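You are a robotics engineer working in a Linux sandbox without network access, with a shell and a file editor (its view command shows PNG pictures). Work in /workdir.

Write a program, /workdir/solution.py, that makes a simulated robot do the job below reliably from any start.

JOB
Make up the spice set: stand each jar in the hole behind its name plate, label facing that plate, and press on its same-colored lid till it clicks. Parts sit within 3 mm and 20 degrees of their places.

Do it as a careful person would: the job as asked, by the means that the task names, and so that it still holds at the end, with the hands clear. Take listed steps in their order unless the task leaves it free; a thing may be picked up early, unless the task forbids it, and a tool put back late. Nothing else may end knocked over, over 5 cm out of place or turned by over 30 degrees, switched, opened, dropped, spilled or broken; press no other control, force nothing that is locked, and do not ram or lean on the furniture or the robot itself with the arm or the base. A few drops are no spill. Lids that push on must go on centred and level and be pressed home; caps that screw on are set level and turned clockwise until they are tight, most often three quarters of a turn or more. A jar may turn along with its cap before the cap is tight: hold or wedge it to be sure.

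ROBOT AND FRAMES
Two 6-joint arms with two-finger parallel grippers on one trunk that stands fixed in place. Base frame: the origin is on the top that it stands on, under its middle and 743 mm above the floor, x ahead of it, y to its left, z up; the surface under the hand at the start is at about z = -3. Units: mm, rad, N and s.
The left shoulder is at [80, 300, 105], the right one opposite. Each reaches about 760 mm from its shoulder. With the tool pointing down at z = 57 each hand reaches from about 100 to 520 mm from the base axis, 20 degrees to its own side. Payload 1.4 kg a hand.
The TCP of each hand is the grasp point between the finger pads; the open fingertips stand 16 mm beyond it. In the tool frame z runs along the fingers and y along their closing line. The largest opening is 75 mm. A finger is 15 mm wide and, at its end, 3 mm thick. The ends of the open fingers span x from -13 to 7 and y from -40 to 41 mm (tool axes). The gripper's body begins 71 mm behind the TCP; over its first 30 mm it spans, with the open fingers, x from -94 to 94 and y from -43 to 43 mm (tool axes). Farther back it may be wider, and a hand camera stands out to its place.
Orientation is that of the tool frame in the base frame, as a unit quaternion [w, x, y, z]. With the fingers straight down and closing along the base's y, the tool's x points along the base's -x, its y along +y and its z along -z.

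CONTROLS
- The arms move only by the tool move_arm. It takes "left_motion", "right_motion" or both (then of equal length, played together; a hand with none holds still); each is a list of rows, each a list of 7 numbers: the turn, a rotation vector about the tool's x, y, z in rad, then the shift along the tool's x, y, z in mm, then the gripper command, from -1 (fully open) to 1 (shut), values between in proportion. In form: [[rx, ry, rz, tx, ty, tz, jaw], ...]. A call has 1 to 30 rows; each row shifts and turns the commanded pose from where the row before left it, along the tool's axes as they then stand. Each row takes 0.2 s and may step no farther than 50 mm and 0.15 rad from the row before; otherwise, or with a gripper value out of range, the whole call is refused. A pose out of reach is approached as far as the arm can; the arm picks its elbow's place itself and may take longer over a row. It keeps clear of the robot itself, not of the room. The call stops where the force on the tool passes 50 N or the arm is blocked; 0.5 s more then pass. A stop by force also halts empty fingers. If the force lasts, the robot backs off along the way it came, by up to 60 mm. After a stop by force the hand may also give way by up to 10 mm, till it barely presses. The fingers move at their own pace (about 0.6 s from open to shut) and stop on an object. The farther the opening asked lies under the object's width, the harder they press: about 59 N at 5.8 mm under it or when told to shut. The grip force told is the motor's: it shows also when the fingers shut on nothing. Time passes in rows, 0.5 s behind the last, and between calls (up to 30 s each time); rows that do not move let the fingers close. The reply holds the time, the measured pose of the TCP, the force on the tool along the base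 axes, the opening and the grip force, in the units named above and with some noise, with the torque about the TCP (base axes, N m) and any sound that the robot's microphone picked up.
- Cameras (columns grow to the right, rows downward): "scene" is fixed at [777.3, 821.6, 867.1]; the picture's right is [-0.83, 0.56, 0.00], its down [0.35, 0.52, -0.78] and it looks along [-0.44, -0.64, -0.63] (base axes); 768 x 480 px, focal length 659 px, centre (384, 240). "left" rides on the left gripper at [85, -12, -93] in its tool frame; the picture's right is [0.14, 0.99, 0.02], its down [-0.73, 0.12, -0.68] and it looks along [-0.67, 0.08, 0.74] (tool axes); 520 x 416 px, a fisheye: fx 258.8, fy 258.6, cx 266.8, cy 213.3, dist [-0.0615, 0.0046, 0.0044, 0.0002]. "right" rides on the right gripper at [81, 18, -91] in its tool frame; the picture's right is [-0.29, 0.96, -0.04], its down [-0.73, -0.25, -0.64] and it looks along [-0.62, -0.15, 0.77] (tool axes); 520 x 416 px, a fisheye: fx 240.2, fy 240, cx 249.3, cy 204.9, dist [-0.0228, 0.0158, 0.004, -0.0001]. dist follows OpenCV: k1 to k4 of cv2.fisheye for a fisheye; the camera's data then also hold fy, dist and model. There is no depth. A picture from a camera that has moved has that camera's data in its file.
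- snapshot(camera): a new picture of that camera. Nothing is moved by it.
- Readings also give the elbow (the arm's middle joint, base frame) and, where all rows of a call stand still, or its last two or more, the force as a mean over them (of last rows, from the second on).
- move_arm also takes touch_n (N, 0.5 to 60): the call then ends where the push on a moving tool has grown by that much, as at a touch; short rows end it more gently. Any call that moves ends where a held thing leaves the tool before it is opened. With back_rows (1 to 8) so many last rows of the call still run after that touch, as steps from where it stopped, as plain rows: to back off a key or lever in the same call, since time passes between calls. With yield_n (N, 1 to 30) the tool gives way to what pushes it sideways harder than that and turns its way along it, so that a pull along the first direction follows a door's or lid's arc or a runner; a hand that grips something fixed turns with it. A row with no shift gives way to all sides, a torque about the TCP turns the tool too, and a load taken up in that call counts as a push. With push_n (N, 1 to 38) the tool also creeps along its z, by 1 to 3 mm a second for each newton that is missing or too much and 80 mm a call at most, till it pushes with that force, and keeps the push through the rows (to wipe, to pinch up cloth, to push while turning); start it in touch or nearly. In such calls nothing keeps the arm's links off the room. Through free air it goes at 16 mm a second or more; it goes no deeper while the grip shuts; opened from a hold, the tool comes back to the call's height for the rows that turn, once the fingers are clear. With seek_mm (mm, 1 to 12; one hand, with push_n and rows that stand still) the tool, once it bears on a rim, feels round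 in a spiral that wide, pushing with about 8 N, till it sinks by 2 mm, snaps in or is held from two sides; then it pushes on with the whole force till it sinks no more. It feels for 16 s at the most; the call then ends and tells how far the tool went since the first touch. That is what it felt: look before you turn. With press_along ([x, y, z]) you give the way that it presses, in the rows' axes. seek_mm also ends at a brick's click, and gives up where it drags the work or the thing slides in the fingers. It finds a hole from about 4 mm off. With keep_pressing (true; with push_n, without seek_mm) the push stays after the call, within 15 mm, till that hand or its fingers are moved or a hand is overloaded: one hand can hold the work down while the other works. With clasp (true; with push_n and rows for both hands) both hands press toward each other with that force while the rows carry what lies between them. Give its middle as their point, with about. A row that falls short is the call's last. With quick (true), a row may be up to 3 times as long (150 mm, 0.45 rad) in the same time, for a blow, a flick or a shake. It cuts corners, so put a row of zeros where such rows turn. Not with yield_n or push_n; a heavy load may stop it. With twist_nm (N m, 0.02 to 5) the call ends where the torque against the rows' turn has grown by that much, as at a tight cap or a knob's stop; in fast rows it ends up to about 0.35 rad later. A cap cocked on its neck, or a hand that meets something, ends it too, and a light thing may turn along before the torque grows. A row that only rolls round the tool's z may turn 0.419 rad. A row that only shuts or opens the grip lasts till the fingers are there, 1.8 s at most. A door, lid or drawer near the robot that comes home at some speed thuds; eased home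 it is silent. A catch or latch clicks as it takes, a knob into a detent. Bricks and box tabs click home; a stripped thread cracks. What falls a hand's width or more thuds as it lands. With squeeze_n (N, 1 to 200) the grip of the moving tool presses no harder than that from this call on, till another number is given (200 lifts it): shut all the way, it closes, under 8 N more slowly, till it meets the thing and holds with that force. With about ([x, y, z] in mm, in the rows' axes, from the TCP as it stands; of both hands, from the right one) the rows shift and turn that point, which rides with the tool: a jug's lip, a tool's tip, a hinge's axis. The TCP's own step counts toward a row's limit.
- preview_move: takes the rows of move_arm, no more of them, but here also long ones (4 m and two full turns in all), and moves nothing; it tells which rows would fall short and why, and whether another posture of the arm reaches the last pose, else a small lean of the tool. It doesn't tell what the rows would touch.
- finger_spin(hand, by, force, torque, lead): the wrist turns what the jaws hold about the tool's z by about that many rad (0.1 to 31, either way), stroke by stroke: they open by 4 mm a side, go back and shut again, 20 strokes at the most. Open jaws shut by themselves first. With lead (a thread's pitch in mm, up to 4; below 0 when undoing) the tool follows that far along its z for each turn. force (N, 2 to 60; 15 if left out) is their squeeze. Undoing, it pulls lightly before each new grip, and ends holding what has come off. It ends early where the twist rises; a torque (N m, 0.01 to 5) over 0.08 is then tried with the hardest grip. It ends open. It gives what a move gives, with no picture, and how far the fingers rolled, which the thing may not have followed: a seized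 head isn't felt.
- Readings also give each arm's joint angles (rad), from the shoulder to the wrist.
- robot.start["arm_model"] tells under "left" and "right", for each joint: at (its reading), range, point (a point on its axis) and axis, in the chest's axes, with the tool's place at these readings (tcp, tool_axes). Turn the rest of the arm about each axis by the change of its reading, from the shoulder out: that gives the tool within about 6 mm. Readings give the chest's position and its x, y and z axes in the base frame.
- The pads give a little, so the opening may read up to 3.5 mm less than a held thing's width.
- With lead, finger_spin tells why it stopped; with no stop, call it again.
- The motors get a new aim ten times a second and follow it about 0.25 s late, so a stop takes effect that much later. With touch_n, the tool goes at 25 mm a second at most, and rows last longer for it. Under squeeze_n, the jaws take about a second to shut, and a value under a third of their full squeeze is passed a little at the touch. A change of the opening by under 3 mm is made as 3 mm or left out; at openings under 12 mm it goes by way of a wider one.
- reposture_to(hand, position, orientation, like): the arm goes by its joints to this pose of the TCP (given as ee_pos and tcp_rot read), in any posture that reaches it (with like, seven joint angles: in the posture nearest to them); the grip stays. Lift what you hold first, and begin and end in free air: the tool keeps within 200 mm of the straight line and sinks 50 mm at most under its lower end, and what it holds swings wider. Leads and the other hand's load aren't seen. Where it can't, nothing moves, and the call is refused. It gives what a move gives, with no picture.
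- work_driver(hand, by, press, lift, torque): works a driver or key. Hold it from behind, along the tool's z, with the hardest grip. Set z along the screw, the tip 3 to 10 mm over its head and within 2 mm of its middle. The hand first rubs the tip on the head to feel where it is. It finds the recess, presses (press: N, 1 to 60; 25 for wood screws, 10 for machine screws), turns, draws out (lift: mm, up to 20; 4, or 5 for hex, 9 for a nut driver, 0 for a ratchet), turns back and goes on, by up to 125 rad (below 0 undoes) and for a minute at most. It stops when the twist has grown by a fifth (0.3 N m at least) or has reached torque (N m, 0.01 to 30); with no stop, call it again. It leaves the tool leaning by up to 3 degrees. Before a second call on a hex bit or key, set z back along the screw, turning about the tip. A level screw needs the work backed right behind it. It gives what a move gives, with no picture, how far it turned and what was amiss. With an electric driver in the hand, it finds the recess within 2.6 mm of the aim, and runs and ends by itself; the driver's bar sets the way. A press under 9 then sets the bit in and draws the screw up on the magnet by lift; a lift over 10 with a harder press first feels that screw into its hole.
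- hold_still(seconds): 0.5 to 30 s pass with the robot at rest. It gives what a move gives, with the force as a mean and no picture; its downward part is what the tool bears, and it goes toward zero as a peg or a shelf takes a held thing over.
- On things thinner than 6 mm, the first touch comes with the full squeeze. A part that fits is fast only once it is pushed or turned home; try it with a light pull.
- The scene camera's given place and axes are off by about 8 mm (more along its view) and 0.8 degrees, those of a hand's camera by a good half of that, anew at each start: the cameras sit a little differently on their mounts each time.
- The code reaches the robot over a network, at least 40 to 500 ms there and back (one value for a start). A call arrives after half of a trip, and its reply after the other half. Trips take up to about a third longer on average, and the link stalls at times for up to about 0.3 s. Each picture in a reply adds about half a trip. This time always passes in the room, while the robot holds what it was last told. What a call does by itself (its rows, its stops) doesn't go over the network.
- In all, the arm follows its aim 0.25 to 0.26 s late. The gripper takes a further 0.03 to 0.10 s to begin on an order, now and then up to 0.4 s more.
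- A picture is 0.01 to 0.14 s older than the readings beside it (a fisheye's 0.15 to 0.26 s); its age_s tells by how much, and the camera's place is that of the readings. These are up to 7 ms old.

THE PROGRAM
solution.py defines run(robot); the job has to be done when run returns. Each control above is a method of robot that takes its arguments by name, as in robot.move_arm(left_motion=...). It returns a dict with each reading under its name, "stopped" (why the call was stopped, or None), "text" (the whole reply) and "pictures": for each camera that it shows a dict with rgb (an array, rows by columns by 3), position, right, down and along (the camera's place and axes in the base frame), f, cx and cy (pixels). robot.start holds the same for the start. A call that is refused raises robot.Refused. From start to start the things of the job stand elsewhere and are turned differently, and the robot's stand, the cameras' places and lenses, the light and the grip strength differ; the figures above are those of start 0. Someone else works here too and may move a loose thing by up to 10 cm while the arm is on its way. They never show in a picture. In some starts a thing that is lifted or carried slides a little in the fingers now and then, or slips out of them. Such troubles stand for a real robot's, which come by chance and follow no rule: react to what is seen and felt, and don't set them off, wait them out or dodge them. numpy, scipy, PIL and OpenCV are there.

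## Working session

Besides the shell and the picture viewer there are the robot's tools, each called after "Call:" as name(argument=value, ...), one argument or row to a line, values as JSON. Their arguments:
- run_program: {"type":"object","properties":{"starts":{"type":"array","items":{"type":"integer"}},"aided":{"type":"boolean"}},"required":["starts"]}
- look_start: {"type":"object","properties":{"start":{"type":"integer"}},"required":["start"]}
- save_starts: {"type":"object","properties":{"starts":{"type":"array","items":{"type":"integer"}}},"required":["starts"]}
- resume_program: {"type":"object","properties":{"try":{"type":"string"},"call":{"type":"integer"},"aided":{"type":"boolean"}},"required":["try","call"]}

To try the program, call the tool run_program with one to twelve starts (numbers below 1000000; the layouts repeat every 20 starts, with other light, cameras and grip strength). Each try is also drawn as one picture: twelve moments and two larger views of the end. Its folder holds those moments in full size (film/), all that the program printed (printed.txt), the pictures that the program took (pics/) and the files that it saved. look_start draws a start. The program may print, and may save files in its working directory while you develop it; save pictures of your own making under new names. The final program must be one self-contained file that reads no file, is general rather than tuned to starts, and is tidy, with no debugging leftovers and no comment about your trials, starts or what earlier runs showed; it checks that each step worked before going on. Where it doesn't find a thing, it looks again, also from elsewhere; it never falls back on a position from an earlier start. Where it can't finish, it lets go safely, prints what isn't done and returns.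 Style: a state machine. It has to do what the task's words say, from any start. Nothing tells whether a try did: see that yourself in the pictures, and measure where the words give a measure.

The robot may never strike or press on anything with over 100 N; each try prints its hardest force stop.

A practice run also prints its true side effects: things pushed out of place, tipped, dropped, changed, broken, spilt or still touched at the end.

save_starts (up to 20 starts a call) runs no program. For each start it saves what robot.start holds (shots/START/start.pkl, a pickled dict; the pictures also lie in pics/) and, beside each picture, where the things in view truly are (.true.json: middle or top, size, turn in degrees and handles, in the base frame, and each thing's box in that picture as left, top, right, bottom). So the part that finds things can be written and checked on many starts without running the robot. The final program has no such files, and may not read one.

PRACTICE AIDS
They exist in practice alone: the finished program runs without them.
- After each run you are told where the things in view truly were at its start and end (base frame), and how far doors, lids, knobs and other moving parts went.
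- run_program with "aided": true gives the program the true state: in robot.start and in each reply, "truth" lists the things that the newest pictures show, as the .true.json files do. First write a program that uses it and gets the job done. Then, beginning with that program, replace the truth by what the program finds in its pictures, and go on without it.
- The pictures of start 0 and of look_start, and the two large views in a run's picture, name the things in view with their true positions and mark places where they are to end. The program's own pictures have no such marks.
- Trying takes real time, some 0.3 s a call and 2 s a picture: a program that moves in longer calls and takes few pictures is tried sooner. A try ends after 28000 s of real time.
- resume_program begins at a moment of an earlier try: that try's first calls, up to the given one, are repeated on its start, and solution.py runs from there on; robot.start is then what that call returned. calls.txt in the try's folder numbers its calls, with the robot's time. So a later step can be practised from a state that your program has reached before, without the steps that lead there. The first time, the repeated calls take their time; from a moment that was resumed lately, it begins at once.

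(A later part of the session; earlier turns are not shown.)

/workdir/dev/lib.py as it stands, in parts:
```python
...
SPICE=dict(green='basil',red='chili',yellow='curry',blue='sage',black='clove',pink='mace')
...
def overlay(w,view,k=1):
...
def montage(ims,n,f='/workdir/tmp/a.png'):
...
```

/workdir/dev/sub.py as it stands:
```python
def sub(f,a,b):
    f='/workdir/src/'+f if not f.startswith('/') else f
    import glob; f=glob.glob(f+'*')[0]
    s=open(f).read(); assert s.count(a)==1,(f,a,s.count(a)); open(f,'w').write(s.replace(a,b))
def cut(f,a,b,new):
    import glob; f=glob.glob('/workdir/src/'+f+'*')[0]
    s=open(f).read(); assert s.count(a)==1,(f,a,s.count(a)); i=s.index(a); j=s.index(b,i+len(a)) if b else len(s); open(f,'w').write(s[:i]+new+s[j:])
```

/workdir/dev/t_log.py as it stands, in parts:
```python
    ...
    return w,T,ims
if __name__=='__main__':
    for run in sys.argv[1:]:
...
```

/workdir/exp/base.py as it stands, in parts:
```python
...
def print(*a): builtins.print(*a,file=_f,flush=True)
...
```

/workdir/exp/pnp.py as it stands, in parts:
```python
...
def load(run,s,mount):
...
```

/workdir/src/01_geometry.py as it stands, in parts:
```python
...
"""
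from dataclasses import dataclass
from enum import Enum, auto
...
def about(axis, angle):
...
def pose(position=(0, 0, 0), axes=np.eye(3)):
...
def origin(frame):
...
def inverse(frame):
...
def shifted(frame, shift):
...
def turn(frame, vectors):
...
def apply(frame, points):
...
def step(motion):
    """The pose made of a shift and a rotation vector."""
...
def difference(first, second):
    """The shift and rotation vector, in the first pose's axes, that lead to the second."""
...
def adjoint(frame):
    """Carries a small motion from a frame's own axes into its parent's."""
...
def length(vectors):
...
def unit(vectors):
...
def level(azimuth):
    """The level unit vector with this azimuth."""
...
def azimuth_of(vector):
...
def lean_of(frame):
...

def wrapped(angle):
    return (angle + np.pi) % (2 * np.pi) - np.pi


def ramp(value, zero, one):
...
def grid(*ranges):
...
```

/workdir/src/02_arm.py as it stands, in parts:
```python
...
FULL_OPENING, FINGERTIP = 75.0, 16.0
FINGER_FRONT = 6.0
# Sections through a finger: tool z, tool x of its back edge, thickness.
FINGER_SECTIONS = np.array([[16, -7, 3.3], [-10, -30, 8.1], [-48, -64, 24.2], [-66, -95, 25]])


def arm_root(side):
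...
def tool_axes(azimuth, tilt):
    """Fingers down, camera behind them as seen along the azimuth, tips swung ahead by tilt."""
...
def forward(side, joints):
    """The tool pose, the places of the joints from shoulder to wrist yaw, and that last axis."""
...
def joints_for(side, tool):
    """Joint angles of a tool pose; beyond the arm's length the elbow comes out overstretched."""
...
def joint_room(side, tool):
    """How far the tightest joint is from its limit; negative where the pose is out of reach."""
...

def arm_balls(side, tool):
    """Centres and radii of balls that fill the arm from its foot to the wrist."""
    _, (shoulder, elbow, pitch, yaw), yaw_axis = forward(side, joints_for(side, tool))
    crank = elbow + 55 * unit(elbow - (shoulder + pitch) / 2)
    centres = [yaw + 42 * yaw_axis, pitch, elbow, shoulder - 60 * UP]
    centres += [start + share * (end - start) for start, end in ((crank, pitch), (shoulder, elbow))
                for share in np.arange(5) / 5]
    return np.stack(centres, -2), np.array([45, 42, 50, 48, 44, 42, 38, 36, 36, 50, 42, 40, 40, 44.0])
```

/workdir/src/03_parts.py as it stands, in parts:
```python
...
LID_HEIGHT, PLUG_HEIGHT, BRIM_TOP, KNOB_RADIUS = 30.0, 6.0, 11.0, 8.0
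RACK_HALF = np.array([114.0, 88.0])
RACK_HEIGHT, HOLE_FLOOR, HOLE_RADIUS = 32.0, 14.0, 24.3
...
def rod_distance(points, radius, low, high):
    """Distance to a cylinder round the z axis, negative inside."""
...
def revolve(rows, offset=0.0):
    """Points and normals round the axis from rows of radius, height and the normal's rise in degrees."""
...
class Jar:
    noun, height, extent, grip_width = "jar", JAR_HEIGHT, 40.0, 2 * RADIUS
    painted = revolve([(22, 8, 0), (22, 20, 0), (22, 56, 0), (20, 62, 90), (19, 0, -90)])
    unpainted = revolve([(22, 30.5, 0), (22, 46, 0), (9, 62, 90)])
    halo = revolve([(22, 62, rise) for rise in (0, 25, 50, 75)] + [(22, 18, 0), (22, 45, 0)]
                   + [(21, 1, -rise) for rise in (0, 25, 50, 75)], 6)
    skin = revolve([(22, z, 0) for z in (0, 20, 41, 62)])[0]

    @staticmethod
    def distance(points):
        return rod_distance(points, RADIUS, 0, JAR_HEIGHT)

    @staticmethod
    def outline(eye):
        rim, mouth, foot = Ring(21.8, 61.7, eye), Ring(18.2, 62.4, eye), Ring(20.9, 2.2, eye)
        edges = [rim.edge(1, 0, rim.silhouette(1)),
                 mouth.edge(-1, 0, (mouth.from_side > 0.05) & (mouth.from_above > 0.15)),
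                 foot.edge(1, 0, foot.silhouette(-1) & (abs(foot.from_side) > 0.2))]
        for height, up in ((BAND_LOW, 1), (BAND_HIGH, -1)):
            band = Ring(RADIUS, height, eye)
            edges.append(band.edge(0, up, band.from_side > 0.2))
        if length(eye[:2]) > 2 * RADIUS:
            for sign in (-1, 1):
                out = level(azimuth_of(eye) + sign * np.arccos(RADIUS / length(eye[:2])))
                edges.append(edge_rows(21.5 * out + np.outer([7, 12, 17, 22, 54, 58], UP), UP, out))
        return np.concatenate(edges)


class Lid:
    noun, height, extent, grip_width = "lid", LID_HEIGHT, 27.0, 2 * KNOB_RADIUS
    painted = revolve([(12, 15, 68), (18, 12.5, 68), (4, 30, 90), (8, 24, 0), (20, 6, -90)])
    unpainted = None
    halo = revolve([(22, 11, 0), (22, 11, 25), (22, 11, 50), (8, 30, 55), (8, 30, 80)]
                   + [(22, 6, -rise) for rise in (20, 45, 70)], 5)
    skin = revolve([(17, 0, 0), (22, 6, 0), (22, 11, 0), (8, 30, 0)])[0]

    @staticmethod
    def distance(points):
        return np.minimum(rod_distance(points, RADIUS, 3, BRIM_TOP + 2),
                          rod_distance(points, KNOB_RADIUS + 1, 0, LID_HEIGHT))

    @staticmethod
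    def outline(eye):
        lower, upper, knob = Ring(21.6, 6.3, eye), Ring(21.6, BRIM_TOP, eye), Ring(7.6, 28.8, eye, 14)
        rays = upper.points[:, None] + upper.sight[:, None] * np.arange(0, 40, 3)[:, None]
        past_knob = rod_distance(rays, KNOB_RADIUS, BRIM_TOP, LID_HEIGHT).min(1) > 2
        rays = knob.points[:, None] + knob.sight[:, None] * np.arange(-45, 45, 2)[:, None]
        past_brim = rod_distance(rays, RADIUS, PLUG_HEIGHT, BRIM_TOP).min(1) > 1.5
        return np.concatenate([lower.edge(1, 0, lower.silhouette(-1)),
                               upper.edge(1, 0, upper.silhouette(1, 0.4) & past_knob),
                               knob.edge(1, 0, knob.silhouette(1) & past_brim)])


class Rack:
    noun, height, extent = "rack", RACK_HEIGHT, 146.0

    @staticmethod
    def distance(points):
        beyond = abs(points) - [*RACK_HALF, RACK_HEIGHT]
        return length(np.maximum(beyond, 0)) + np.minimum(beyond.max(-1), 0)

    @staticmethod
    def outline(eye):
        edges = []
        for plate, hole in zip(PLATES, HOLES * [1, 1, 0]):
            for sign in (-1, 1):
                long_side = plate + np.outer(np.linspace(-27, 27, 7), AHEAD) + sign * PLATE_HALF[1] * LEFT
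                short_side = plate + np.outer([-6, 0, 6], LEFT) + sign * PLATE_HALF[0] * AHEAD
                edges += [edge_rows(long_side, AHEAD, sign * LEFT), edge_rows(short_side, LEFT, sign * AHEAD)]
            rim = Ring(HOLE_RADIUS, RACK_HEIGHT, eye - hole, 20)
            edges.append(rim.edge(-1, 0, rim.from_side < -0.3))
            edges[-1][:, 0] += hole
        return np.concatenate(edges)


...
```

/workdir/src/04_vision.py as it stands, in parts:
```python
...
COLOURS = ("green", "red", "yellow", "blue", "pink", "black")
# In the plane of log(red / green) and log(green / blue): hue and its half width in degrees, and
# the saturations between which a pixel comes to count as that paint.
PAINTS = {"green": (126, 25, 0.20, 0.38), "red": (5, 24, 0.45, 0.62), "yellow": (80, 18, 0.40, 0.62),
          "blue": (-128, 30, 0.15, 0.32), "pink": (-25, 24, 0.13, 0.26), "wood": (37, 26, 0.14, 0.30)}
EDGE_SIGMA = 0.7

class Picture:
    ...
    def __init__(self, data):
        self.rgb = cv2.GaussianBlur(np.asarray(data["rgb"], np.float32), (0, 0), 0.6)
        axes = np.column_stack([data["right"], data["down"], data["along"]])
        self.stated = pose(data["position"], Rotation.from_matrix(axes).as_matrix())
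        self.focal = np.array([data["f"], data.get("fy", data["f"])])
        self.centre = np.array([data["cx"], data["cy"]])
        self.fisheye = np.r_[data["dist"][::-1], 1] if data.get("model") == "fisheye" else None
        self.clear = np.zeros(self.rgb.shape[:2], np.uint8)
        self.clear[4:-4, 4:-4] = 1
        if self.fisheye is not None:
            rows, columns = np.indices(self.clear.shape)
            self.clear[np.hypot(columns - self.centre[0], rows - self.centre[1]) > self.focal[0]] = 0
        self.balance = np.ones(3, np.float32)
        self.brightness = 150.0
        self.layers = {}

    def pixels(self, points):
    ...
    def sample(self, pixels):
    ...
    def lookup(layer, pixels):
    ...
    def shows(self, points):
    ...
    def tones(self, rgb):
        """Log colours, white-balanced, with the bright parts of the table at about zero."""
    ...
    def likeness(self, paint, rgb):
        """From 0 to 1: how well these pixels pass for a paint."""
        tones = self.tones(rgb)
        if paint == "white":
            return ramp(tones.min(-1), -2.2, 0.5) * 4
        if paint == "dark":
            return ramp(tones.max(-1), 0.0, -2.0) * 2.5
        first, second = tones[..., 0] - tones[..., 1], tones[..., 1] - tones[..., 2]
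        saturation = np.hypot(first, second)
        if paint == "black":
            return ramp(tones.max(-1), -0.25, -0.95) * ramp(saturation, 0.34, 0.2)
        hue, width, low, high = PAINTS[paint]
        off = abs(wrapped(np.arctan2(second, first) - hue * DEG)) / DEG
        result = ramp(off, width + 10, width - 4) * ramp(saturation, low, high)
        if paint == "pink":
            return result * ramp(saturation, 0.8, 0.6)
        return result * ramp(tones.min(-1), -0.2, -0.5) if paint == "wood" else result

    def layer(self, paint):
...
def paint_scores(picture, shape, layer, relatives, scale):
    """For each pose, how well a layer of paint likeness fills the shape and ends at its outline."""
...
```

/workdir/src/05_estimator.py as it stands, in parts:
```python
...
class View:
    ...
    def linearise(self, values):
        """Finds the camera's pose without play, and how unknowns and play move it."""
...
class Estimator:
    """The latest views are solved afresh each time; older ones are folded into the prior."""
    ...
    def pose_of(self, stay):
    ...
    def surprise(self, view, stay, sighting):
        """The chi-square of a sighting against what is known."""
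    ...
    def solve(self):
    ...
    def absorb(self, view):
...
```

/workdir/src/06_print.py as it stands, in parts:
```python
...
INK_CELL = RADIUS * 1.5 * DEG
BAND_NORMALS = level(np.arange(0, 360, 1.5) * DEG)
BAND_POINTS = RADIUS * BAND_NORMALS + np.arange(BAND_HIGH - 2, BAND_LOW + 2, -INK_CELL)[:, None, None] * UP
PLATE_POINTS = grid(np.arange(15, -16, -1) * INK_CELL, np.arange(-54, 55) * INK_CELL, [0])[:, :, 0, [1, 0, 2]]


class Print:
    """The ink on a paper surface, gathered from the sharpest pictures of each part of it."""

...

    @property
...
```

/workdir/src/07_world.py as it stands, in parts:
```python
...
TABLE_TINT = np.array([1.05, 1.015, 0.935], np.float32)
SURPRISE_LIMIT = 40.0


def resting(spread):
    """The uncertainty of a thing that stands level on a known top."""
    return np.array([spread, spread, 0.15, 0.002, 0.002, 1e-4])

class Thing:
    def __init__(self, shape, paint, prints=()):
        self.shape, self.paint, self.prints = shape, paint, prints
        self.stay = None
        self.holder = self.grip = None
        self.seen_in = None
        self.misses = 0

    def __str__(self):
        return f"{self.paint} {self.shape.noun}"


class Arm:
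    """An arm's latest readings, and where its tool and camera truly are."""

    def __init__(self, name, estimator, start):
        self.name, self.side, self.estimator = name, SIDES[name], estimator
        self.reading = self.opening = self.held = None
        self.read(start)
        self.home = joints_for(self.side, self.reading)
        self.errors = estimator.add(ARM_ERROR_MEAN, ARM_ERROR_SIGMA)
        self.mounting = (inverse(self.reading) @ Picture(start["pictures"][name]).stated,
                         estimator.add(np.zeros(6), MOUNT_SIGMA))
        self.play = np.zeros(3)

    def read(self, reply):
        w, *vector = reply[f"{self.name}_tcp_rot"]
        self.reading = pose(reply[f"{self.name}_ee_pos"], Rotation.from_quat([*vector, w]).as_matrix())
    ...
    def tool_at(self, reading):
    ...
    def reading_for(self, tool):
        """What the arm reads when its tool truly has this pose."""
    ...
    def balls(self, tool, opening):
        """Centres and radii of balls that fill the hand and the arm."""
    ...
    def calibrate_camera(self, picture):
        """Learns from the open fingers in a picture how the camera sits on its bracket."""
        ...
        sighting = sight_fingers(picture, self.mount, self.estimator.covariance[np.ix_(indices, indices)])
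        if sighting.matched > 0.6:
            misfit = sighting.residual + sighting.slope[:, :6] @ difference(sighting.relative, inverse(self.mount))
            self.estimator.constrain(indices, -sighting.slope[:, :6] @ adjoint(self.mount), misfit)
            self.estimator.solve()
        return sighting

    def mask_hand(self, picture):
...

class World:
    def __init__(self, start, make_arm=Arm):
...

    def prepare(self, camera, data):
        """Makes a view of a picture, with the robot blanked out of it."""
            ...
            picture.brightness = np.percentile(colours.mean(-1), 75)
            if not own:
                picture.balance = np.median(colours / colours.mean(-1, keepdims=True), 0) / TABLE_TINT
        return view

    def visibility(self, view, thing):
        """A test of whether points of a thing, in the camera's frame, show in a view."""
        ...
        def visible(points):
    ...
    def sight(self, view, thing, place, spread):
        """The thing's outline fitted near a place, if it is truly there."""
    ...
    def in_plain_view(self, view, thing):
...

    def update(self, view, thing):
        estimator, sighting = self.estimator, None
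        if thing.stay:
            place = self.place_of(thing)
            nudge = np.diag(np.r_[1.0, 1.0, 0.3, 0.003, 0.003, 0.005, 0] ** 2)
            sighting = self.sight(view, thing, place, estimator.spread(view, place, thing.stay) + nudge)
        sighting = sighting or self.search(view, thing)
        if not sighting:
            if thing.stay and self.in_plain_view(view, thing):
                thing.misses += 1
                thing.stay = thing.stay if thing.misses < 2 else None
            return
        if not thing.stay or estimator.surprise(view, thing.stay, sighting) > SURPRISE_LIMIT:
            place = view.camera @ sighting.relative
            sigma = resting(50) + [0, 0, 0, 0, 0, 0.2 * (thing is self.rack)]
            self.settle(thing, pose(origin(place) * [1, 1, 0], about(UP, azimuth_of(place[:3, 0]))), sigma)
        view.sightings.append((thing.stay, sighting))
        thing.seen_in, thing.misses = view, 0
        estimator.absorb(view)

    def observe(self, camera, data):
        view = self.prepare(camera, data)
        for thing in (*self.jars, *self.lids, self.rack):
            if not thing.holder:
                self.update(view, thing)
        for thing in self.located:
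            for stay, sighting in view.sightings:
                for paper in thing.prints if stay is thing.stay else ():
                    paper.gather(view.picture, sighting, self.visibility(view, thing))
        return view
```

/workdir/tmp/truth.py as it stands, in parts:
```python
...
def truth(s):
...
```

View /workdir/tmp/a.png

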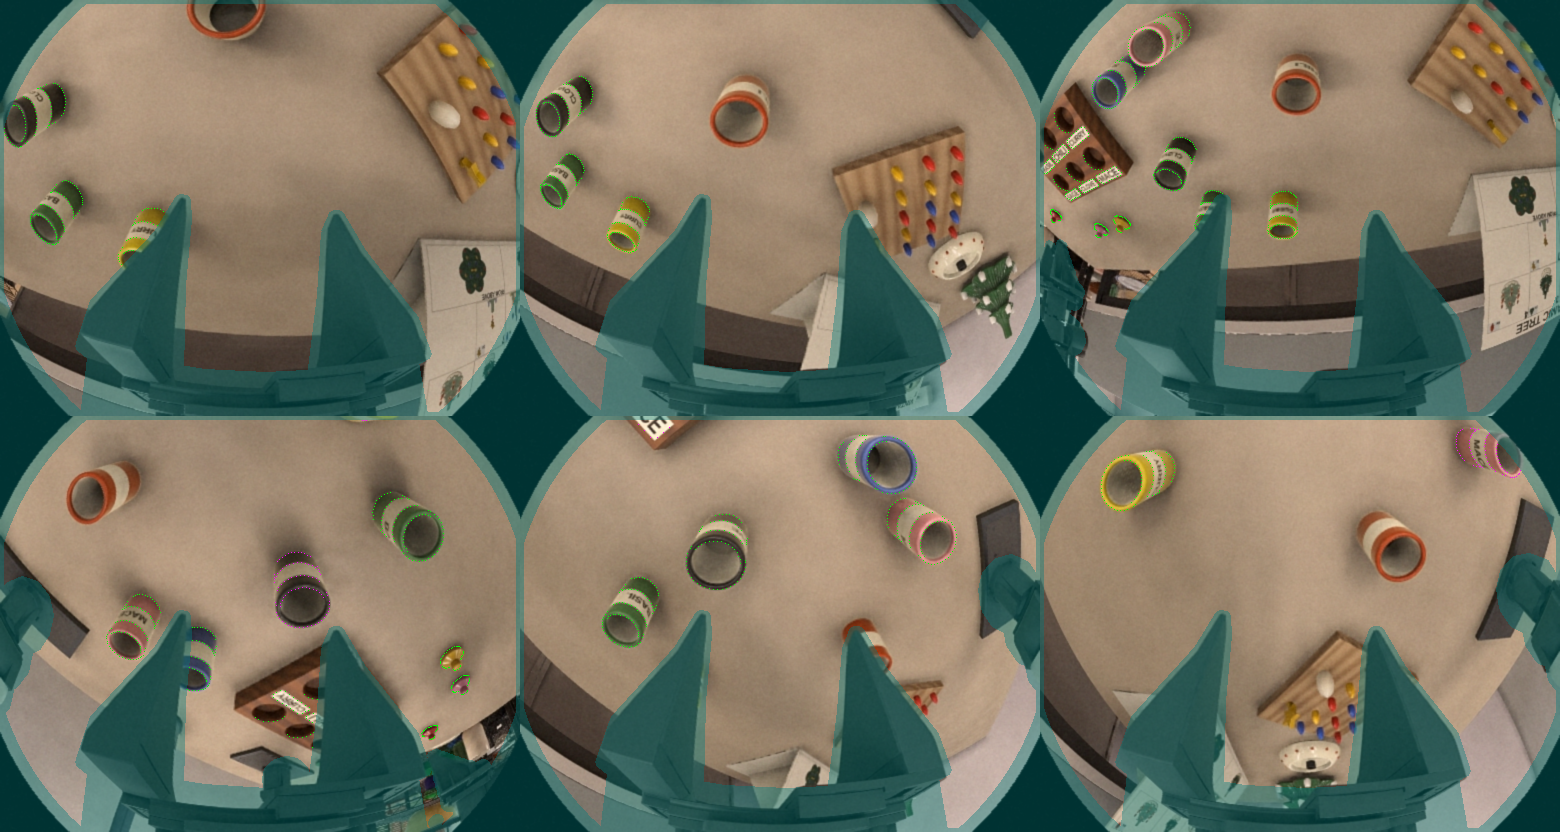

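View /workdir/tmp/b.png

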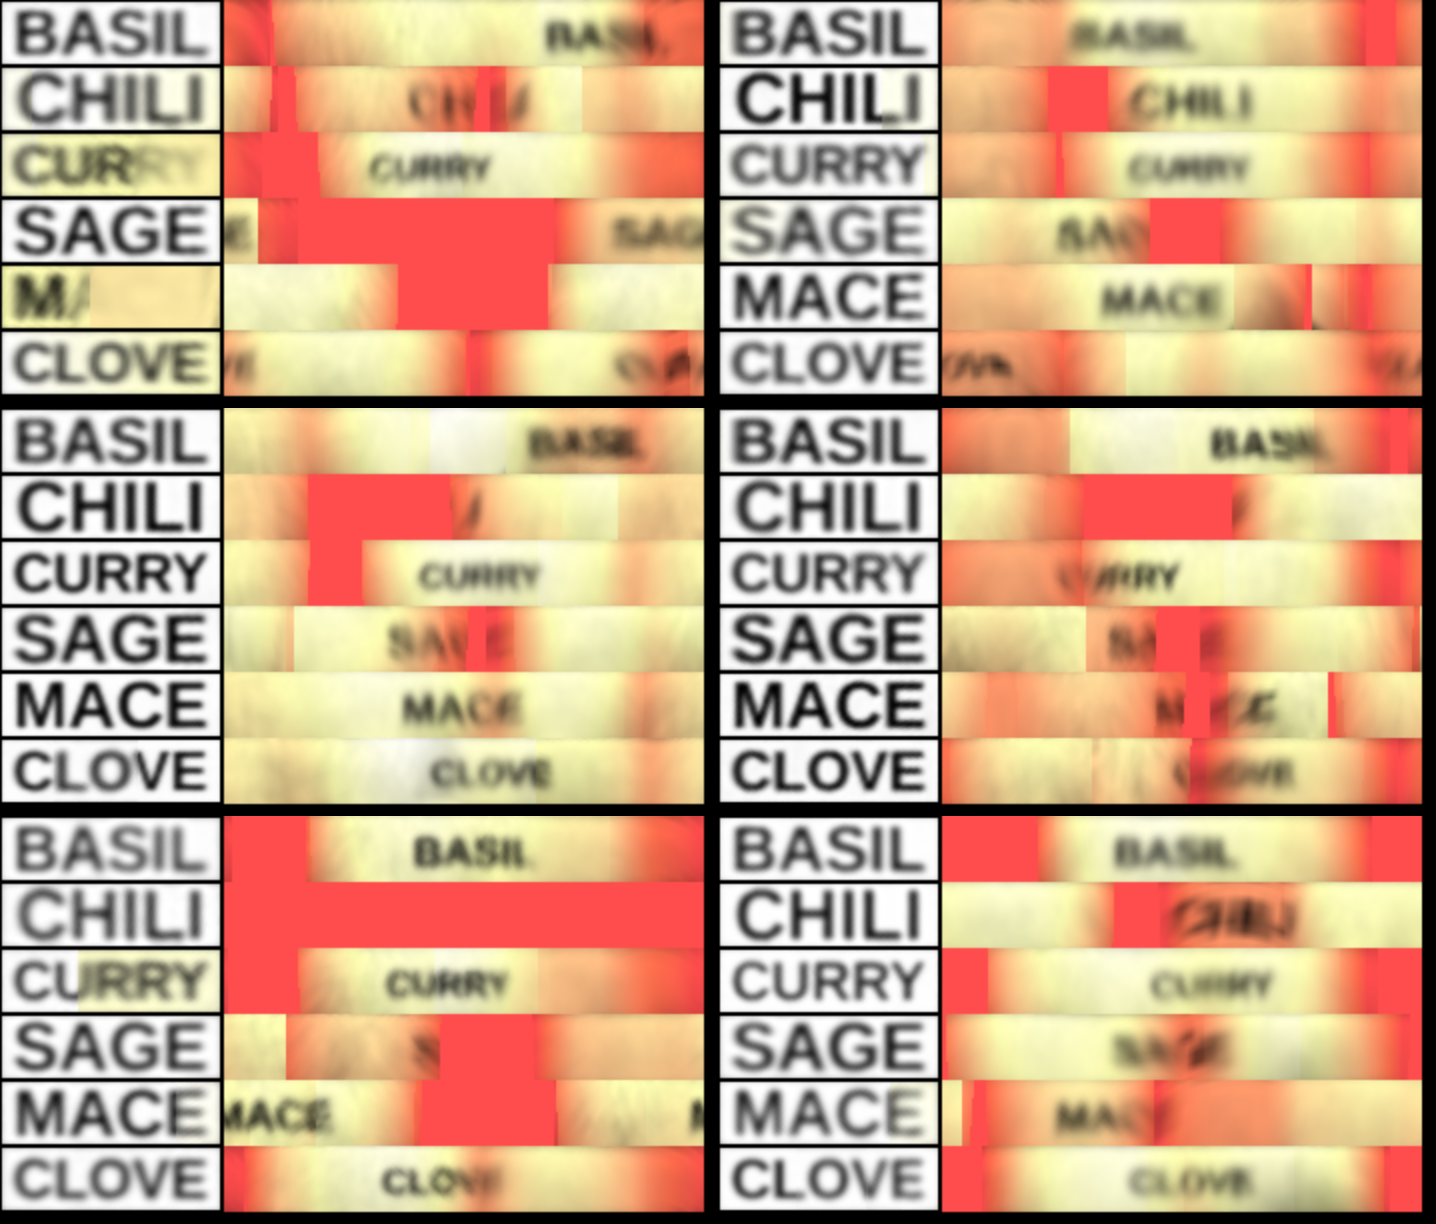

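```bash
cd /workdir && python3 - <<'EOF'
exec(open('dev/sub.py').read())
cut('04','# In the plane of log','EDGE_SIGMA','''# In the plane of log(red / green) and log(green / blue): hue and its half width in degrees, and
# the depths of that hue between which a pixel comes to count as that paint.
PAINTS = {"green": (132, 32, 0.19, 0.36), "red": (10, 36, 0.45, 0.61), "yellow": (80, 20, 0.40, 0.62),
          "blue": (-128, 36, 0.14, 0.30), "pink": (-27, 28, 0.12, 0.25), "wood": (37, 26, 0.14, 0.30)}
''')
cut('04','        off = abs(wrapped(','        if paint == "pink"','''        off = abs(wrapped(np.arctan2(second, first) - hue * DEG))
        result = ramp(off / DEG, width + 10, width - 4) * ramp(saturation * np.cos(off), low, high)
''')
sub('04','''        if paint == "black":
            return ramp(tones''','''        if paint == "paper":
            return ramp(tones.min(-1), -0.9, -0.5) * ramp(saturation, 0.32, 0.2)
        if paint == "black":
            return ramp(tones''')
cut('06','class Print:',None,'''LABEL_SIZE = 0.62
WORD_HALF = 46 * DEG


class Print:
    """The ink on a paper surface, gathered from the sharpest pictures of each part of it."""

    def __init__(self, points, normals):
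        self.points, self.normals = points, normals
        self.total, self.weight = np.zeros((2,) + points.shape[:2])

    @property
    def ink(self):
        return (self.total / np.maximum(self.weight, 1e-12)).astype(np.float32)

    @property
    def sharpness(self):
        """For each column, the pixels to the millimetre with which it has been seen."""
        return self.weight.mean(0) ** (1 / 6)

    def gather(self, picture, sighting, visible):
        points = apply(sighting.relative, self.points * sighting.scale)
        pixels = picture.pixels(points)
        colours = picture.sample(pixels)
        grey = colours.mean(-1)
        paper = ndimage.gaussian_filter1d(ndimage.grey_closing(grey.max(0), 7), 2)
        down, across = np.gradient(pixels, INK_CELL, axis=(0, 1))
        area = abs(down[..., 0] * across[..., 1] - down[..., 1] * across[..., 0])
        facing = -dot(unit(points), turn(sighting.relative, self.normals))
        shown = visible(points[::6].reshape(-1, 3)).reshape(-1, points.shape[1]).all(0)
        shown &= (facing.min(0) > 0.25) & (picture.likeness("paper", colours).max(0) > 0.5)
        weight = (area / np.hypot(length(down), length(across))) ** 6 * shown
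        self.total += weight * (1 - grey / np.maximum(paper, 1))
        self.weight += weight


def label_matches(label, plates):
    """The correlation of a jar's band with each plate's name, for each column of the band."""
    ink = label.ink - np.r_[label.ink[2:6], label.ink[-6:-2]].mean(0)
    ink, trust = ink[7:-7], ramp(label.sharpness, 0.15, 0.6) ** 2

    def slide(layer, pattern):
        return np.fft.irfft(np.fft.rfft(layer * trust) * np.fft.rfft(pattern).conj()).sum(0)

    matches = []
    for plate in plates:
        rows = (np.arange(len(ink)) - len(ink) / 2 + OFFS) / LABEL_SIZE + len(plate.ink) // 2
        columns = azimuth_of(BAND_NORMALS) * RADIUS / INK_CELL / LABEL_SIZE + plate.ink.shape[1] // 2
        word = ndimage.map_coordinates(np.pad(plate.ink[1:-1, 3:-3], ((1,), (3,))),
                                       np.meshgrid(rows, columns, indexing="ij"), order=1)
        word = ndimage.gaussian_filter(word, BLUR, mode=("constant", "wrap"))
        energy = (slide(np.ones_like(ink), word ** 2) + 1) * ((trust * ink ** 2).sum() + 1)
        matches.append(slide(ink, word) / np.sqrt(energy))
    return np.array(matches)


''')
EOF
python3 dev/t_log.py 006_start{2,8,11} 003_start0 003_start14 > tmp/o1 & python3 dev/t_log.py 006_start{13,17,18} 003_start3 > tmp/o2; wait; grep start tmp/o1 tmp/o2
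cat > tmp/d.py <<'EOF'
exec(open('/workdir/dev/lib.py').read())
D=[(f,pickle.load(open(f,'rb'))) for f in sorted(glob.glob('tmp/00*.pkl'))]
def P(t,w): p=Print(np.zeros(t.shape+(3,)),0);p.total,p.weight=t,w;return p
def ev(v=False):
    R=[]
    for f,d in D:
        pl=[P(*x) for x in d['plates']];o=[]
        for j,k in enumerate((0,1,2,3,5,4)):
            lab=P(*d['jars'][j][:2]);m=label_matches(lab,pl);b=m.max(1)
            tr=wrapped((d['T'][SPICE[COLOURS[j]]+' jar']['yaw']-90)*DEG-azimuth_of(d['jars'][j][2][:3,0]))
            win=abs(wrapped(azimuth_of(BAND_NORMALS)-tr))<WORD_HALF
            err=wrapped(m.max(0).argmax()*1.5*DEG-tr)/DEG
            R.append((b[k],b[k]-np.delete(b,k).max()));o.append('%.2f %+.2f s%.2f e%4.0f'%(*R[-1],lab.sharpness[win].mean(),err))
        if v: print(f[4:-4],' | '.join(o))
    return np.median(R,0)
OFFS,BLUR=.5,(1.2,.8)
for LABEL_SIZE in(.6,.61,.62,.63,.64): print(LABEL_SIZE,ev()*100)
LABEL_SIZE=.62
for OFFS in(-1,-.5,0,.5,1): print(OFFS,ev()*100)
OFFS=0
for BLUR in((.5,.5),(1,.5),(1.5,.5),(1.5,1),(2,1)): print(BLUR,ev()*100)
BLUR=(1.2,.7);ev(True)
EOF
python3 tmp/d.py
```

```text
tmp/o1:006_start2 0.4s/view sc 1.075/1.079 stand 3.5/3 0 0 1 0 1 1 0 1 0 1 0 1 1
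tmp/o1:006_start8 0.4s/view sc 0.924/0.925 stand 4.8/5 1 1 0 1 1 1 1 1 1 0 1 0 1
tmp/o1:006_start11 0.4s/view sc 1.057/1.057 stand 4.5/4 0 0 1 1 1 0 0 1 0 1 0 0 1
tmp/o1:003_start0 0.4s/view sc 0.927/0.925 stand 2.3/3 1 1 1 1 2 1 2 1 1 1 1 2 1
tmp/o1:003_start14 0.4s/view sc 1.037/1.035 stand 0.3/-0 0 1 0 3 1 0 1 0 1 1 1 1 1
tmp/o2:006_start13 0.5s/view sc 0.987/0.987 stand 9.8/9 1 1 1 1 1 1 1 1 1 1 1 0 1
tmp/o2:006_start17 0.4s/view sc 0.967/0.969 stand 9.2/9 0 0 1 0 1 1 0 1 1 0 2 1 1
tmp/o2:006_start18 0.4s/view sc 0.996/0.996 stand 0.3/-0 0 0 1 0 1 0 0 0 1 1 1 1 1
tmp/o2:003_start3 0.4s/view sc 1.048/1.048 stand 6.7/7 1 1 0 1 1 1 1 0 1 1 1 1 1
0.6 [86.86  3.42]
0.61 [87.45  3.61]
0.62 [87.87  3.87]
0.63 [88.14  4.01]
0.64 [87.88  4.09]
-1 [90.69  4.65]
-0.5 [90.57  4.42]
0 [89.8   4.24]
0.5 [87.87  3.87]
1 [85.52  3.53]
(0.5, 0.5) [85.61  4.09]
(1, 0.5) [87.7   4.29]
(1.5, 0.5) [89.35  4.08]
(1.5, 1) [91.19  4.  ]
(2, 1) [91.57  3.68]
003_start0 0.92 +0.01 s0.70 e   1 | 0.81 +0.07 s0.21 e  -2 | 0.80 +0.03 s0.34 e   1 | 0.94 +0.02 s0.50 e  -0 | 0.85 +0.06 s0.38 e  -0 | 0.78 -0.03 s0.30 e  -2
003_start14 0.93 +0.05 s0.88 e  -0 | 0.88 +0.08 s0.76 e  -1 | 0.91 +0.07 s0.32 e   1 | 0.89 +0.00 s0.43 e   1 | 0.91 +0.04 s0.70 e  -1 | 0.93 +0.05 s0.94 e   1
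003_start3 0.93 +0.06 s0.68 e   2 | 0.90 +0.07 s0.63 e   3 | 0.93 +0.09 s0.53 e   0 | 0.90 +0.05 s0.68 e  -0 | 0.90 +0.02 s0.34 e   0 | 0.86 +0.03 s0.66 e  -0
006_start11 0.88 +0.05 s0.42 e  -0 | 0.47 +0.10 s0.08 e   1 | 0.92 +0.08 s0.68 e   0 | 0.80 -0.01 s0.31 e  -0 | 0.90 +0.04 s0.56 e  -1 | 0.91 +0.07 s0.63 e   1
006_start13 0.94 +0.05 s0.55 e  -0 | 0.20 -0.03 s0.05 e   9 | 0.91 +0.10 s0.47 e   0 | 0.65 -0.02 s0.18 e   1 | 0.81 +0.00 s0.27 e   1 | 0.85 +0.05 s0.38 e  -0
006_start17 0.95 +0.06 s0.59 e  -0 | 0.66 +0.02 s0.09 e  -3 | 0.95 +0.08 s0.62 e   0 | 0.35 -0.02 s0.06 e  -2 | 0.94 +0.07 s0.56 e  -0 | 0.92 +0.04 s0.51 e  -0
006_start18 0.91 +0.04 s0.64 e   0 | 0.73 +0.02 s0.30 e   1 | 0.87 +0.04 s0.61 e   0 | 0.81 +0.02 s0.38 e   0 | 0.84 +0.03 s0.37 e   0 | 0.85 +0.07 s0.58 e   1
006_start2 0.91 +0.05 s0.47 e   0 | 0.65 +0.03 s0.20 e   0 | 0.91 +0.04 s0.67 e   1 | 0.90 +0.01 s0.47 e  -1 | -0.00 -0.00 s0.00 e  -7 | 0.79 +0.06 s0.38 e  -0
006_start8 0.92 +0.03 s0.59 e  -1 | 0.89 +0.07 s0.58 e   0 | 0.91 +0.07 s0.65 e   1 | 0.87 -0.01 s0.36 e  -0 | 0.90 +0.03 s0.62 e   0 | 0.77 +0.04 s0.33 e   1
```

```bash
cd /workdir && python3 - <<'EOF'
exec(open('dev/sub.py').read())
sub('06','LABEL_SIZE = 0.62','LABEL_SIZE = 0.63')
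cut('06','def label_matches',None,'''def word_on_band(plate):
    """A plate's name as it would be printed round a jar, facing along the jar's x."""
    rows = (np.arange(20) - 10.7) / LABEL_SIZE + PLATE_POINTS.shape[0] // 2
    columns = BAND_AZIMUTHS * RADIUS / INK_CELL / LABEL_SIZE + PLATE_POINTS.shape[1] // 2
    word = ndimage.map_coordinates(np.pad(plate.ink[1:-1, 3:-3], ((1,), (3,))),
                                   np.meshgrid(rows, columns, indexing="ij"), order=1)
    return ndimage.gaussian_filter(word, (1.6, 1.0), mode=("constant", "wrap"))


def correlations(ink, words, trust):
    """How well each word fits the ink on a band, for each turn of it."""
    def slide(layer, patterns):
        return np.fft.irfft(np.fft.rfft(layer * trust) * np.fft.rfft(patterns).conj()).sum(-2)

    energy = (slide(np.ones_like(ink), words ** 2) + 0.3) * ((trust * ink ** 2).sum() + 0.3)
    return slide(ink, words) / np.sqrt(energy)


@dataclass
class Reading:
    """Which way a label faces in its jar's frame, how surely, and how well each plate's name fits."""
    facing: float
    certainty: float
    fits: np.ndarray


def read_label(label, plates):
    ink = label.ink[7:-7] - np.r_[label.ink[2:6], label.ink[-6:-2]].mean(0)
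    words = np.array([word_on_band(plate) for plate in plates])
    trust = ramp(label.sharpness, 0.12, 0.6) ** 2
    overall = correlations(ink, words, trust).max(0)
    if overall.max() < 0.3:
        unseen = ndimage.uniform_filter1d(label.sharpness, WORD_COLUMNS, mode="wrap").argmin()
        return Reading(BAND_AZIMUTHS[unseen], 0.0, np.zeros(len(plates)))
    facing = BAND_AZIMUTHS[overall.argmax()]
    away = abs(wrapped(BAND_AZIMUTHS - facing))

    def strokes(layer):
        return layer - ndimage.gaussian_filter1d(layer, HP, mode="wrap")

    letters = correlations(strokes(ink), strokes(words), trust * (away < 55 * DEG))
    return Reading(facing, overall.max(), letters[:, away < 5 * DEG].max(1))


''')
sub('06','WORD_HALF = 46 * DEG','WORD_COLUMNS = 61')
sub('06','BAND_NORMALS = level(np.arange(0, 360, 1.5) * DEG)','BAND_AZIMUTHS = wrapped(np.arange(0, 360, 1.5) * DEG)\nBAND_NORMALS = level(BAND_AZIMUTHS)')
sub('06','[1, 0, 2]]\n\n\n','[1, 0, 2]]\n')
EOF
cat > dev/t_label.py <<'EOF'
exec(open('/workdir/dev/lib.py').read())
D=[(f,pickle.load(open(f,'rb'))) for f in sorted(glob.glob('tmp/00*.pkl'))]
def P(t,w): p=Print(np.zeros(t.shape+(3,)),0);p.total,p.weight=t,w;return p
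def ev(v=False):
    R=[]
    for f,d in D:
        pl=[P(*x) for x in d['plates']];o=[]
        for j,k in enumerate((0,1,2,3,5,4)):
            lab=P(*d['jars'][j][:2]);r=read_label(lab,pl);b=r.fits
            tr=wrapped((d['T'][SPICE[COLOURS[j]]+' jar']['yaw']-90)*DEG-azimuth_of(d['jars'][j][2][:3,0]))
            R.append((b[k],b[k]-np.delete(b,k).max()));o.append('%.2f %+.2f c%.2f e%4.0f'%(*R[-1],r.certainty,wrapped(r.facing-tr)/DEG))
        if v: print(f[4:-4],' | '.join(o))
    return np.median(R,0),np.mean(R,0)
for HP in(1.5,2,3,4,6): print(HP,np.array(ev()).ravel()*100)
HP=3;ev(True)
EOF
python3 dev/t_label.py
```

```text
1.5 [41.81 12.38 38.19 14.6 ]
2 [56.53 17.05 49.97 18.81]
3 [68.29 19.89 62.05 21.69]
4 [72.86 20.74 67.75 21.73]
6 [76.61 21.18 72.77 21.02]
003_start0 0.62 +0.15 c0.95 e   1 | 0.74 +0.32 c0.88 e  -2 | 0.22 +0.00 c0.88 e   1 | 0.80 +0.11 c0.97 e   1 | 0.63 +0.29 c0.91 e  -0 | 0.34 +0.01 c0.88 e  -2
003_start14 0.77 +0.28 c0.96 e   1 | 0.72 +0.51 c0.93 e  -1 | 0.52 +0.20 c0.96 e  -0 | 0.84 +0.08 c0.94 e   1 | 0.80 +0.27 c0.96 e  -1 | 0.82 +0.49 c0.96 e   1
003_start3 0.74 +0.21 c0.96 e   2 | 0.68 +0.37 c0.95 e   1 | 0.65 +0.31 c0.97 e   0 | 0.87 +0.29 c0.93 e  -0 | 0.62 +0.14 c0.95 e  -1 | 0.72 +0.25 c0.92 e  -0
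006_start11 0.53 +0.14 c0.92 e  -0 | 0.46 +0.16 c0.63 e   1 | 0.84 +0.48 c0.97 e   0 | 0.64 +0.03 c0.87 e  -0 | 0.86 +0.30 c0.95 e  -1 | 0.78 +0.46 c0.95 e   1
006_start13 0.79 +0.18 c0.97 e  -0 | 0.08 +0.02 c0.39 e   8 | 0.78 +0.43 c0.96 e   0 | 0.38 -0.01 c0.76 e   1 | 0.49 +0.09 c0.88 e  -0 | 0.60 +0.26 c0.91 e  -0
006_start17 0.87 +0.38 c0.98 e  -0 | 0.52 +0.03 c0.77 e  -3 | 0.79 +0.41 c0.98 e   0 | 0.14 -0.01 c0.54 e  -1 | 0.85 +0.36 c0.97 e  -0 | 0.79 +0.18 c0.95 e  -0
006_start18 0.72 +0.24 c0.95 e   2 | 0.32 +0.16 c0.83 e   1 | 0.69 +0.30 c0.94 e   0 | 0.33 +0.03 c0.87 e   0 | 0.61 +0.16 c0.91 e   0 | 0.74 +0.33 c0.90 e   1
006_start2 0.78 +0.20 c0.95 e   0 | 0.56 +0.09 c0.77 e   0 | 0.69 +0.30 c0.94 e   1 | 0.43 +0.09 c0.94 e  -1 | 0.00 +0.00 c0.00 e -14 | 0.43 +0.16 c0.86 e  -0
006_start8 0.62 +0.15 c0.95 e  -1 | 0.77 +0.43 c0.93 e   0 | 0.69 +0.39 c0.95 e   1 | 0.62 +0.04 c0.93 e   1 | 0.81 +0.28 c0.95 e   0 | 0.42 +0.20 c0.85 e   1
```

```bash
cd /workdir && python3 - <<'EOF'
exec(open('dev/sub.py').read())
sub('06','layer, HP, mode','layer, 4, mode')
sub('03','''    noun, height, extent, grip_width = "jar", JAR_HEIGHT, 40.0, 2 * RADIUS
''','''    noun, height, extent = "jar", JAR_HEIGHT, 40.0
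    grip_width, grip_height = 2 * RADIUS, 38.0
''')
sub('03','''    noun, height, extent, grip_width = "lid", LID_HEIGHT, 27.0, 2 * KNOB_RADIUS
''','''    noun, height, extent = "lid", LID_HEIGHT, 27.0
    grip_width, grip_height = 2 * KNOB_RADIUS, 18.0
''')
sub('03','RACK_HALF = np','LID_SEAT = JAR_HEIGHT - PLUG_HEIGHT\nRACK_HALF = np')
sub('03','class Rack:','''class ClosedJar:
    noun, height, extent = "jar", LID_SEAT + LID_HEIGHT, 50.0
    grip_width, grip_height = 2 * RADIUS, 38.0
    painted = Lid.painted[0][:64] + LID_SEAT * UP, Lid.painted[1][:64]
    unpainted = revolve([(22, 30.5, 0), (22, 46, 0)])
    halo = revolve([(22, 18, 0), (22, 45, 0), (22, 67, 0), (22, 67, 25), (22, 67, 50), (8, 86, 60)], 6)
    skin = np.r_[Jar.skin, Lid.skin + LID_SEAT * UP]

    @staticmethod
    def distance(points):
        return np.minimum(Jar.distance(points), Lid.distance(points - LID_SEAT * UP))

    @staticmethod
    def outline(eye):
        jar, lid = Jar.outline(eye), Lid.outline(eye - LID_SEAT * UP)
        lid[:, 0, 2] += LID_SEAT
        return np.r_[jar[jar[:, 0, 2] < JAR_HEIGHT - 2], lid[lid[:, 0, 2] > JAR_HEIGHT + 2]]


class Rack:''')
sub('04','''        if paint == "paper":''','''        if paint == "table":
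            tint = np.diff(self.tones(self.table) - tones)
            return ramp(length(tint), 0.10, 0.06) * ramp(abs(tones.mean(-1) + 0.15), 0.55, 0.45)
        if paint == "paper":''')
sub('04','''        self.brightness = 150.0
''','''        self.brightness = 150.0
        self.table = np.full(3, self.brightness)
''')
sub('07','''            if not own:
                picture.balance = np.median(colours / colours.mean(-1, keepdims=True), 0) / TABLE_TINT
''','''            tint = np.median(colours / colours.mean(-1, keepdims=True), 0)
            picture.table = tint * picture.brightness
            if not own:
                picture.balance = tint / TABLE_TINT
''')
cut('07','class Thing:','class Arm:','''class Thing:
    """A part of the set. It has a stay while it rests at a known place, or else a holder."""

    def __init__(self, shape, paint):
        self.shape, self.paint = shape, paint
        self.stay = self.last_place = None
        self.holder = self.grip = None
        self.seen_in = None
        self.misses = 0
        self.prints = [Print(PLATE_POINTS + plate, UP) for plate in PLATES] if shape is Rack else []
        self.hole = self.facing = None
        self.forget_facing()

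    def __str__(self):
        return "rack" if self.shape is Rack else f"{self.paint} {self.shape.noun}"

    def forget_facing(self):
        if self.shape.noun == "jar":
            self.prints, self.facing = [Print(BAND_POINTS, BAND_NORMALS)], None


''')
sub('07','''        self.play = np.zeros(3)
''','''        self.play = np.zeros(3)
        self.command, self.jaw = self.reading, -1.0
        self.open_picture = None
''')
sub('07','''        if sighting.matched > 0.6:
            misfit''','''        self.open_picture = self.open_picture or picture
        if sighting.matched > 0.8:
            misfit''')
sub('07','''            self.estimator.solve()
        return sighting
''','''            self.estimator.solve()
''')
cut('07','class World:','    @property\n    def scale','''class Terrain:
    """Where other things may stand: every line of sight to bare table is free of them."""
    CELL = 12.0
    CORNER = np.array([-120.0, -720.0, 0.0])

    def __init__(self):
        self.cells = self.CORNER + self.CELL * grid(range(78), range(121), range(24))
        self.free = np.zeros(self.cells.shape[:3], bool)
        self.gaps = np.zeros(self.free.shape)

    def carve(self, view):
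        picture = view.picture
        bare = cv2.erode((picture.layer("table") > 0.5) * picture.clear, np.ones((3, 3), np.uint8))
        self.free |= picture.lookup(bare, picture.pixels(apply(inverse(view.steady), self.cells))) > 0

    def finish(self, known_distance):
        """Leaves out the set's own parts and specks, and measures the gaps to what remains."""
        self.free[:, :, 0] |= known_distance(self.cells[:, :, 0]) < 22
        self.free[:, :, 0] |= ~ndimage.binary_opening(~self.free[:, :, 0], np.ones((2, 2)))
        self.gaps = (ndimage.distance_transform_edt(np.logical_or.accumulate(self.free, 2)) - 0.5) * self.CELL

    def distance(self, points):
        index = np.moveaxis((points - self.CORNER) / self.CELL, -1, 0)
        return ndimage.map_coordinates(self.gaps, index, order=1, cval=100.0)


class World:
    def __init__(self, start):
        self.estimator, self.terrain = Estimator(), Terrain()
        self.arms = {name: Arm(name, self.estimator, start) for name in SIDES}
        self.scene_errors = self.estimator.add(np.zeros(6), SCENE_SIGMA)
        self.rack = Thing(Rack, "white")
        self.jars = [Thing(Jar, colour) for colour in COLOURS]
        self.lids = [Thing(Lid, colour) for colour in COLOURS]

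''')
cut('07','    @property\n    def located','    def prepare','''    @property
    def things(self):
        return [self.rack, *self.jars, *self.lids]

    @property
    def located(self):
        return [thing for thing in self.things if thing.stay or thing.holder]

    def place_of(self, thing):
        return thing.holder.tool @ thing.grip if thing.holder else self.estimator.pose_of(thing.stay)

    def distance(self, points, ignored=None):
        """From these points to the nearest resting part of the set."""
        gaps = np.full(points.shape[:-1], np.inf)
        for thing in self.things:
            if thing.stay and thing is not ignored:
                local = apply(inverse(self.place_of(thing)), points) / self.scale
                gaps = np.minimum(gaps, thing.shape.distance(local) * self.scale)
        return gaps

    def settle(self, thing, place, sigma):
        """From now on the thing rests at about this place."""
        self.lose(thing)
        thing.stay = place, self.estimator.add(np.zeros(6), sigma)

    def take(self, thing, arm):
        """From now on the thing is centred between this arm's fingers."""
        grip = inverse(arm.tool) @ self.place_of(thing)
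        pinched = apply(grip, (thing.shape.grip_height + 8) * self.scale * UP)[0]
        thing.stay, thing.holder, thing.grip, arm.held = None, arm, shifted(grip, -pinched[1] * LEFT), thing

    def lose(self, thing):
        if thing.stay or thing.holder:
            thing.last_place = self.place_of(thing)
        if thing.holder:
            thing.holder.held = None
        thing.stay, thing.holder, thing.misses = None, None, 0

''')
cut('07','    def update(',None,'''    def update(self, view, thing):
        """Follows a resting thing in a view, and finds it anew if it has been moved."""
        estimator, tracked = self.estimator, None
        nudge = np.array([1.0, 1.0, 0.3, 0.004, 0.004, 0.006])
        if thing.stay:
            place = self.place_of(thing)
            spread = estimator.spread(view, place, thing.stay) + np.diag(np.r_[nudge, 0] ** 2)
            tracked = self.sight(view, thing, place, spread)
        sighting = tracked or self.search(view, thing)
        if not sighting:
            thing.misses += bool(thing.stay) and self.in_plain_view(view, thing)
            if thing.misses > 2:
                self.lose(thing)
            return
        if not thing.stay or estimator.surprise(view, thing.stay, sighting) > SURPRISE_LIMIT:
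            if not tracked:
                self.relocate(thing, upright(view.camera @ sighting.relative))
            elif tracked.shown > 0.5:
                self.settle(thing, self.place_of(thing), 3 * nudge)
            else:
                return
        view.sightings.append((thing.stay, sighting))
        thing.seen_in, thing.misses = view, 0
        estimator.absorb(view)

    def relocate(self, thing, place):
        """The thing stands at a new place on the table; the rack takes its jars along."""
        sigma = resting(50)
        if thing is self.rack:
            sigma[5] = 0.2
        self.settle(thing, place, sigma)
        thing.forget_facing()
        if thing is self.rack and thing.last_place is not None:
            for jar in self.jars:
                in_rack = inverse(thing.last_place) @ self.place_of(jar) if jar.stay else None
                if jar.stay and Rack.distance(origin(in_rack) / self.scale) < 0:
                    self.settle(jar, place @ in_rack, IN_HOLE_SIGMA)

    def follow_grip(self, view, arm):
        """Measures how the held thing sits between the fingers, where it may have slid."""
        thing, to_camera = arm.held, inverse(arm.mount)

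        def fit(grip, sigma):
            spread = np.eye(7) * 1e-10
            carry = adjoint(inverse(grip) @ pose(PINCH)) * sigma
            spread[:6, :6] += carry @ carry.T
            return self.sight(view, thing, view.camera @ to_camera @ grip, spread)

        slides = grid(np.arange(-12, 13, 3), [0], np.arange(-9, 19, 3), [0], np.arange(-42, 43, 6) * DEG, [0])
        grips = pose(PINCH) @ step(slides.reshape(-1, 6)) @ pose(-PINCH) @ thing.grip
        scores = paint_scores(view.picture, thing.shape, view.picture.layer(thing.paint),
                              to_camera @ grips, self.scale)
        steady, slid = fit(thing.grip, GRIP_SIGMA), fit(grips[scores.argmax()], SLIDE_SIGMA)
        sighting = slid if slid and (not steady or slid.matched > steady.matched + 0.1) else steady
        if sighting:
            thing.grip, thing.seen_in = arm.mount @ sighting.relative, view

    def observe(self, camera, data):
        view, own = self.prepare(camera, data), self.arms.get(camera)
        if own and own.held:
            self.follow_grip(view, own)
        for thing in (*self.things, self.rack):
            if not thing.holder and thing.seen_in is not view:
                self.update(view, thing)
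        for thing in self.things:
            for stay, sighting in view.sightings:
                for paper in thing.prints if stay is thing.stay else ():
                    paper.gather(view.picture, sighting, self.visibility(view, thing))
        if own:
            own.play = origin(view.camera @ inverse(own.mount)) - origin(view.steady @ inverse(own.mount))
        return view


''')
sub('07','SURPRISE_LIMIT = 40.0\n','''SURPRISE_LIMIT = 40.0
IN_HOLE_SIGMA = np.array([2.0, 2.0, 2.0, 0.02, 0.02, 1e-4])
GRIP_SIGMA = np.array([1.0, 0.5, 1.0, 0.015, 0.03, 0.015])
SLIDE_SIGMA = np.array([4.0, 0.6, 4.0, 0.03, 0.15, 0.03])
''')
sub('01','def wrapped(','''def upright(frame):
    """The pose that stands on the table under a frame and is turned like it."""
    return pose(origin(frame) * [1, 1, 0], about(UP, azimuth_of(frame[:3, 0])))


def wrapped(''')
sub('02','FINGER_FRONT = 6.0\n','FINGER_FRONT = 6.0\nPINCH = np.array([-1.0, 0.0, 10.0])\nJOINT_STIFFNESS = np.array([80, 80, 80, 10, 10, 10]) * 1000.0\n')
EOF
cat > src/08_planner.py <<'EOF'
# --------------------------------------------------------------------------------------------
# Planning: grips, places to set things down, viewpoints and routes
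# --------------------------------------------------------------------------------------------

TILTS = np.array([-10, 0, 10, 17, 24, 30, 35, 40]) * DEG
YAWS = np.arange(0, 360, 10) * DEG
TURNS = pose(axes=about(UP, YAWS))
TURNED = (np.arange(len(YAWS))[:, None] + np.arange(len(YAWS))) % len(YAWS)
HOVER = 38.0
FINGER_ROOM = 18.0
MOVE_COST = 5.0
# The robot's own feet and mast, as columns: x, y, radius, height.
COLUMNS = ((60, 300, 60, 170), (60, -300, 60, 170), (0, 0, 60, 900))


def grasps(shape, scale):
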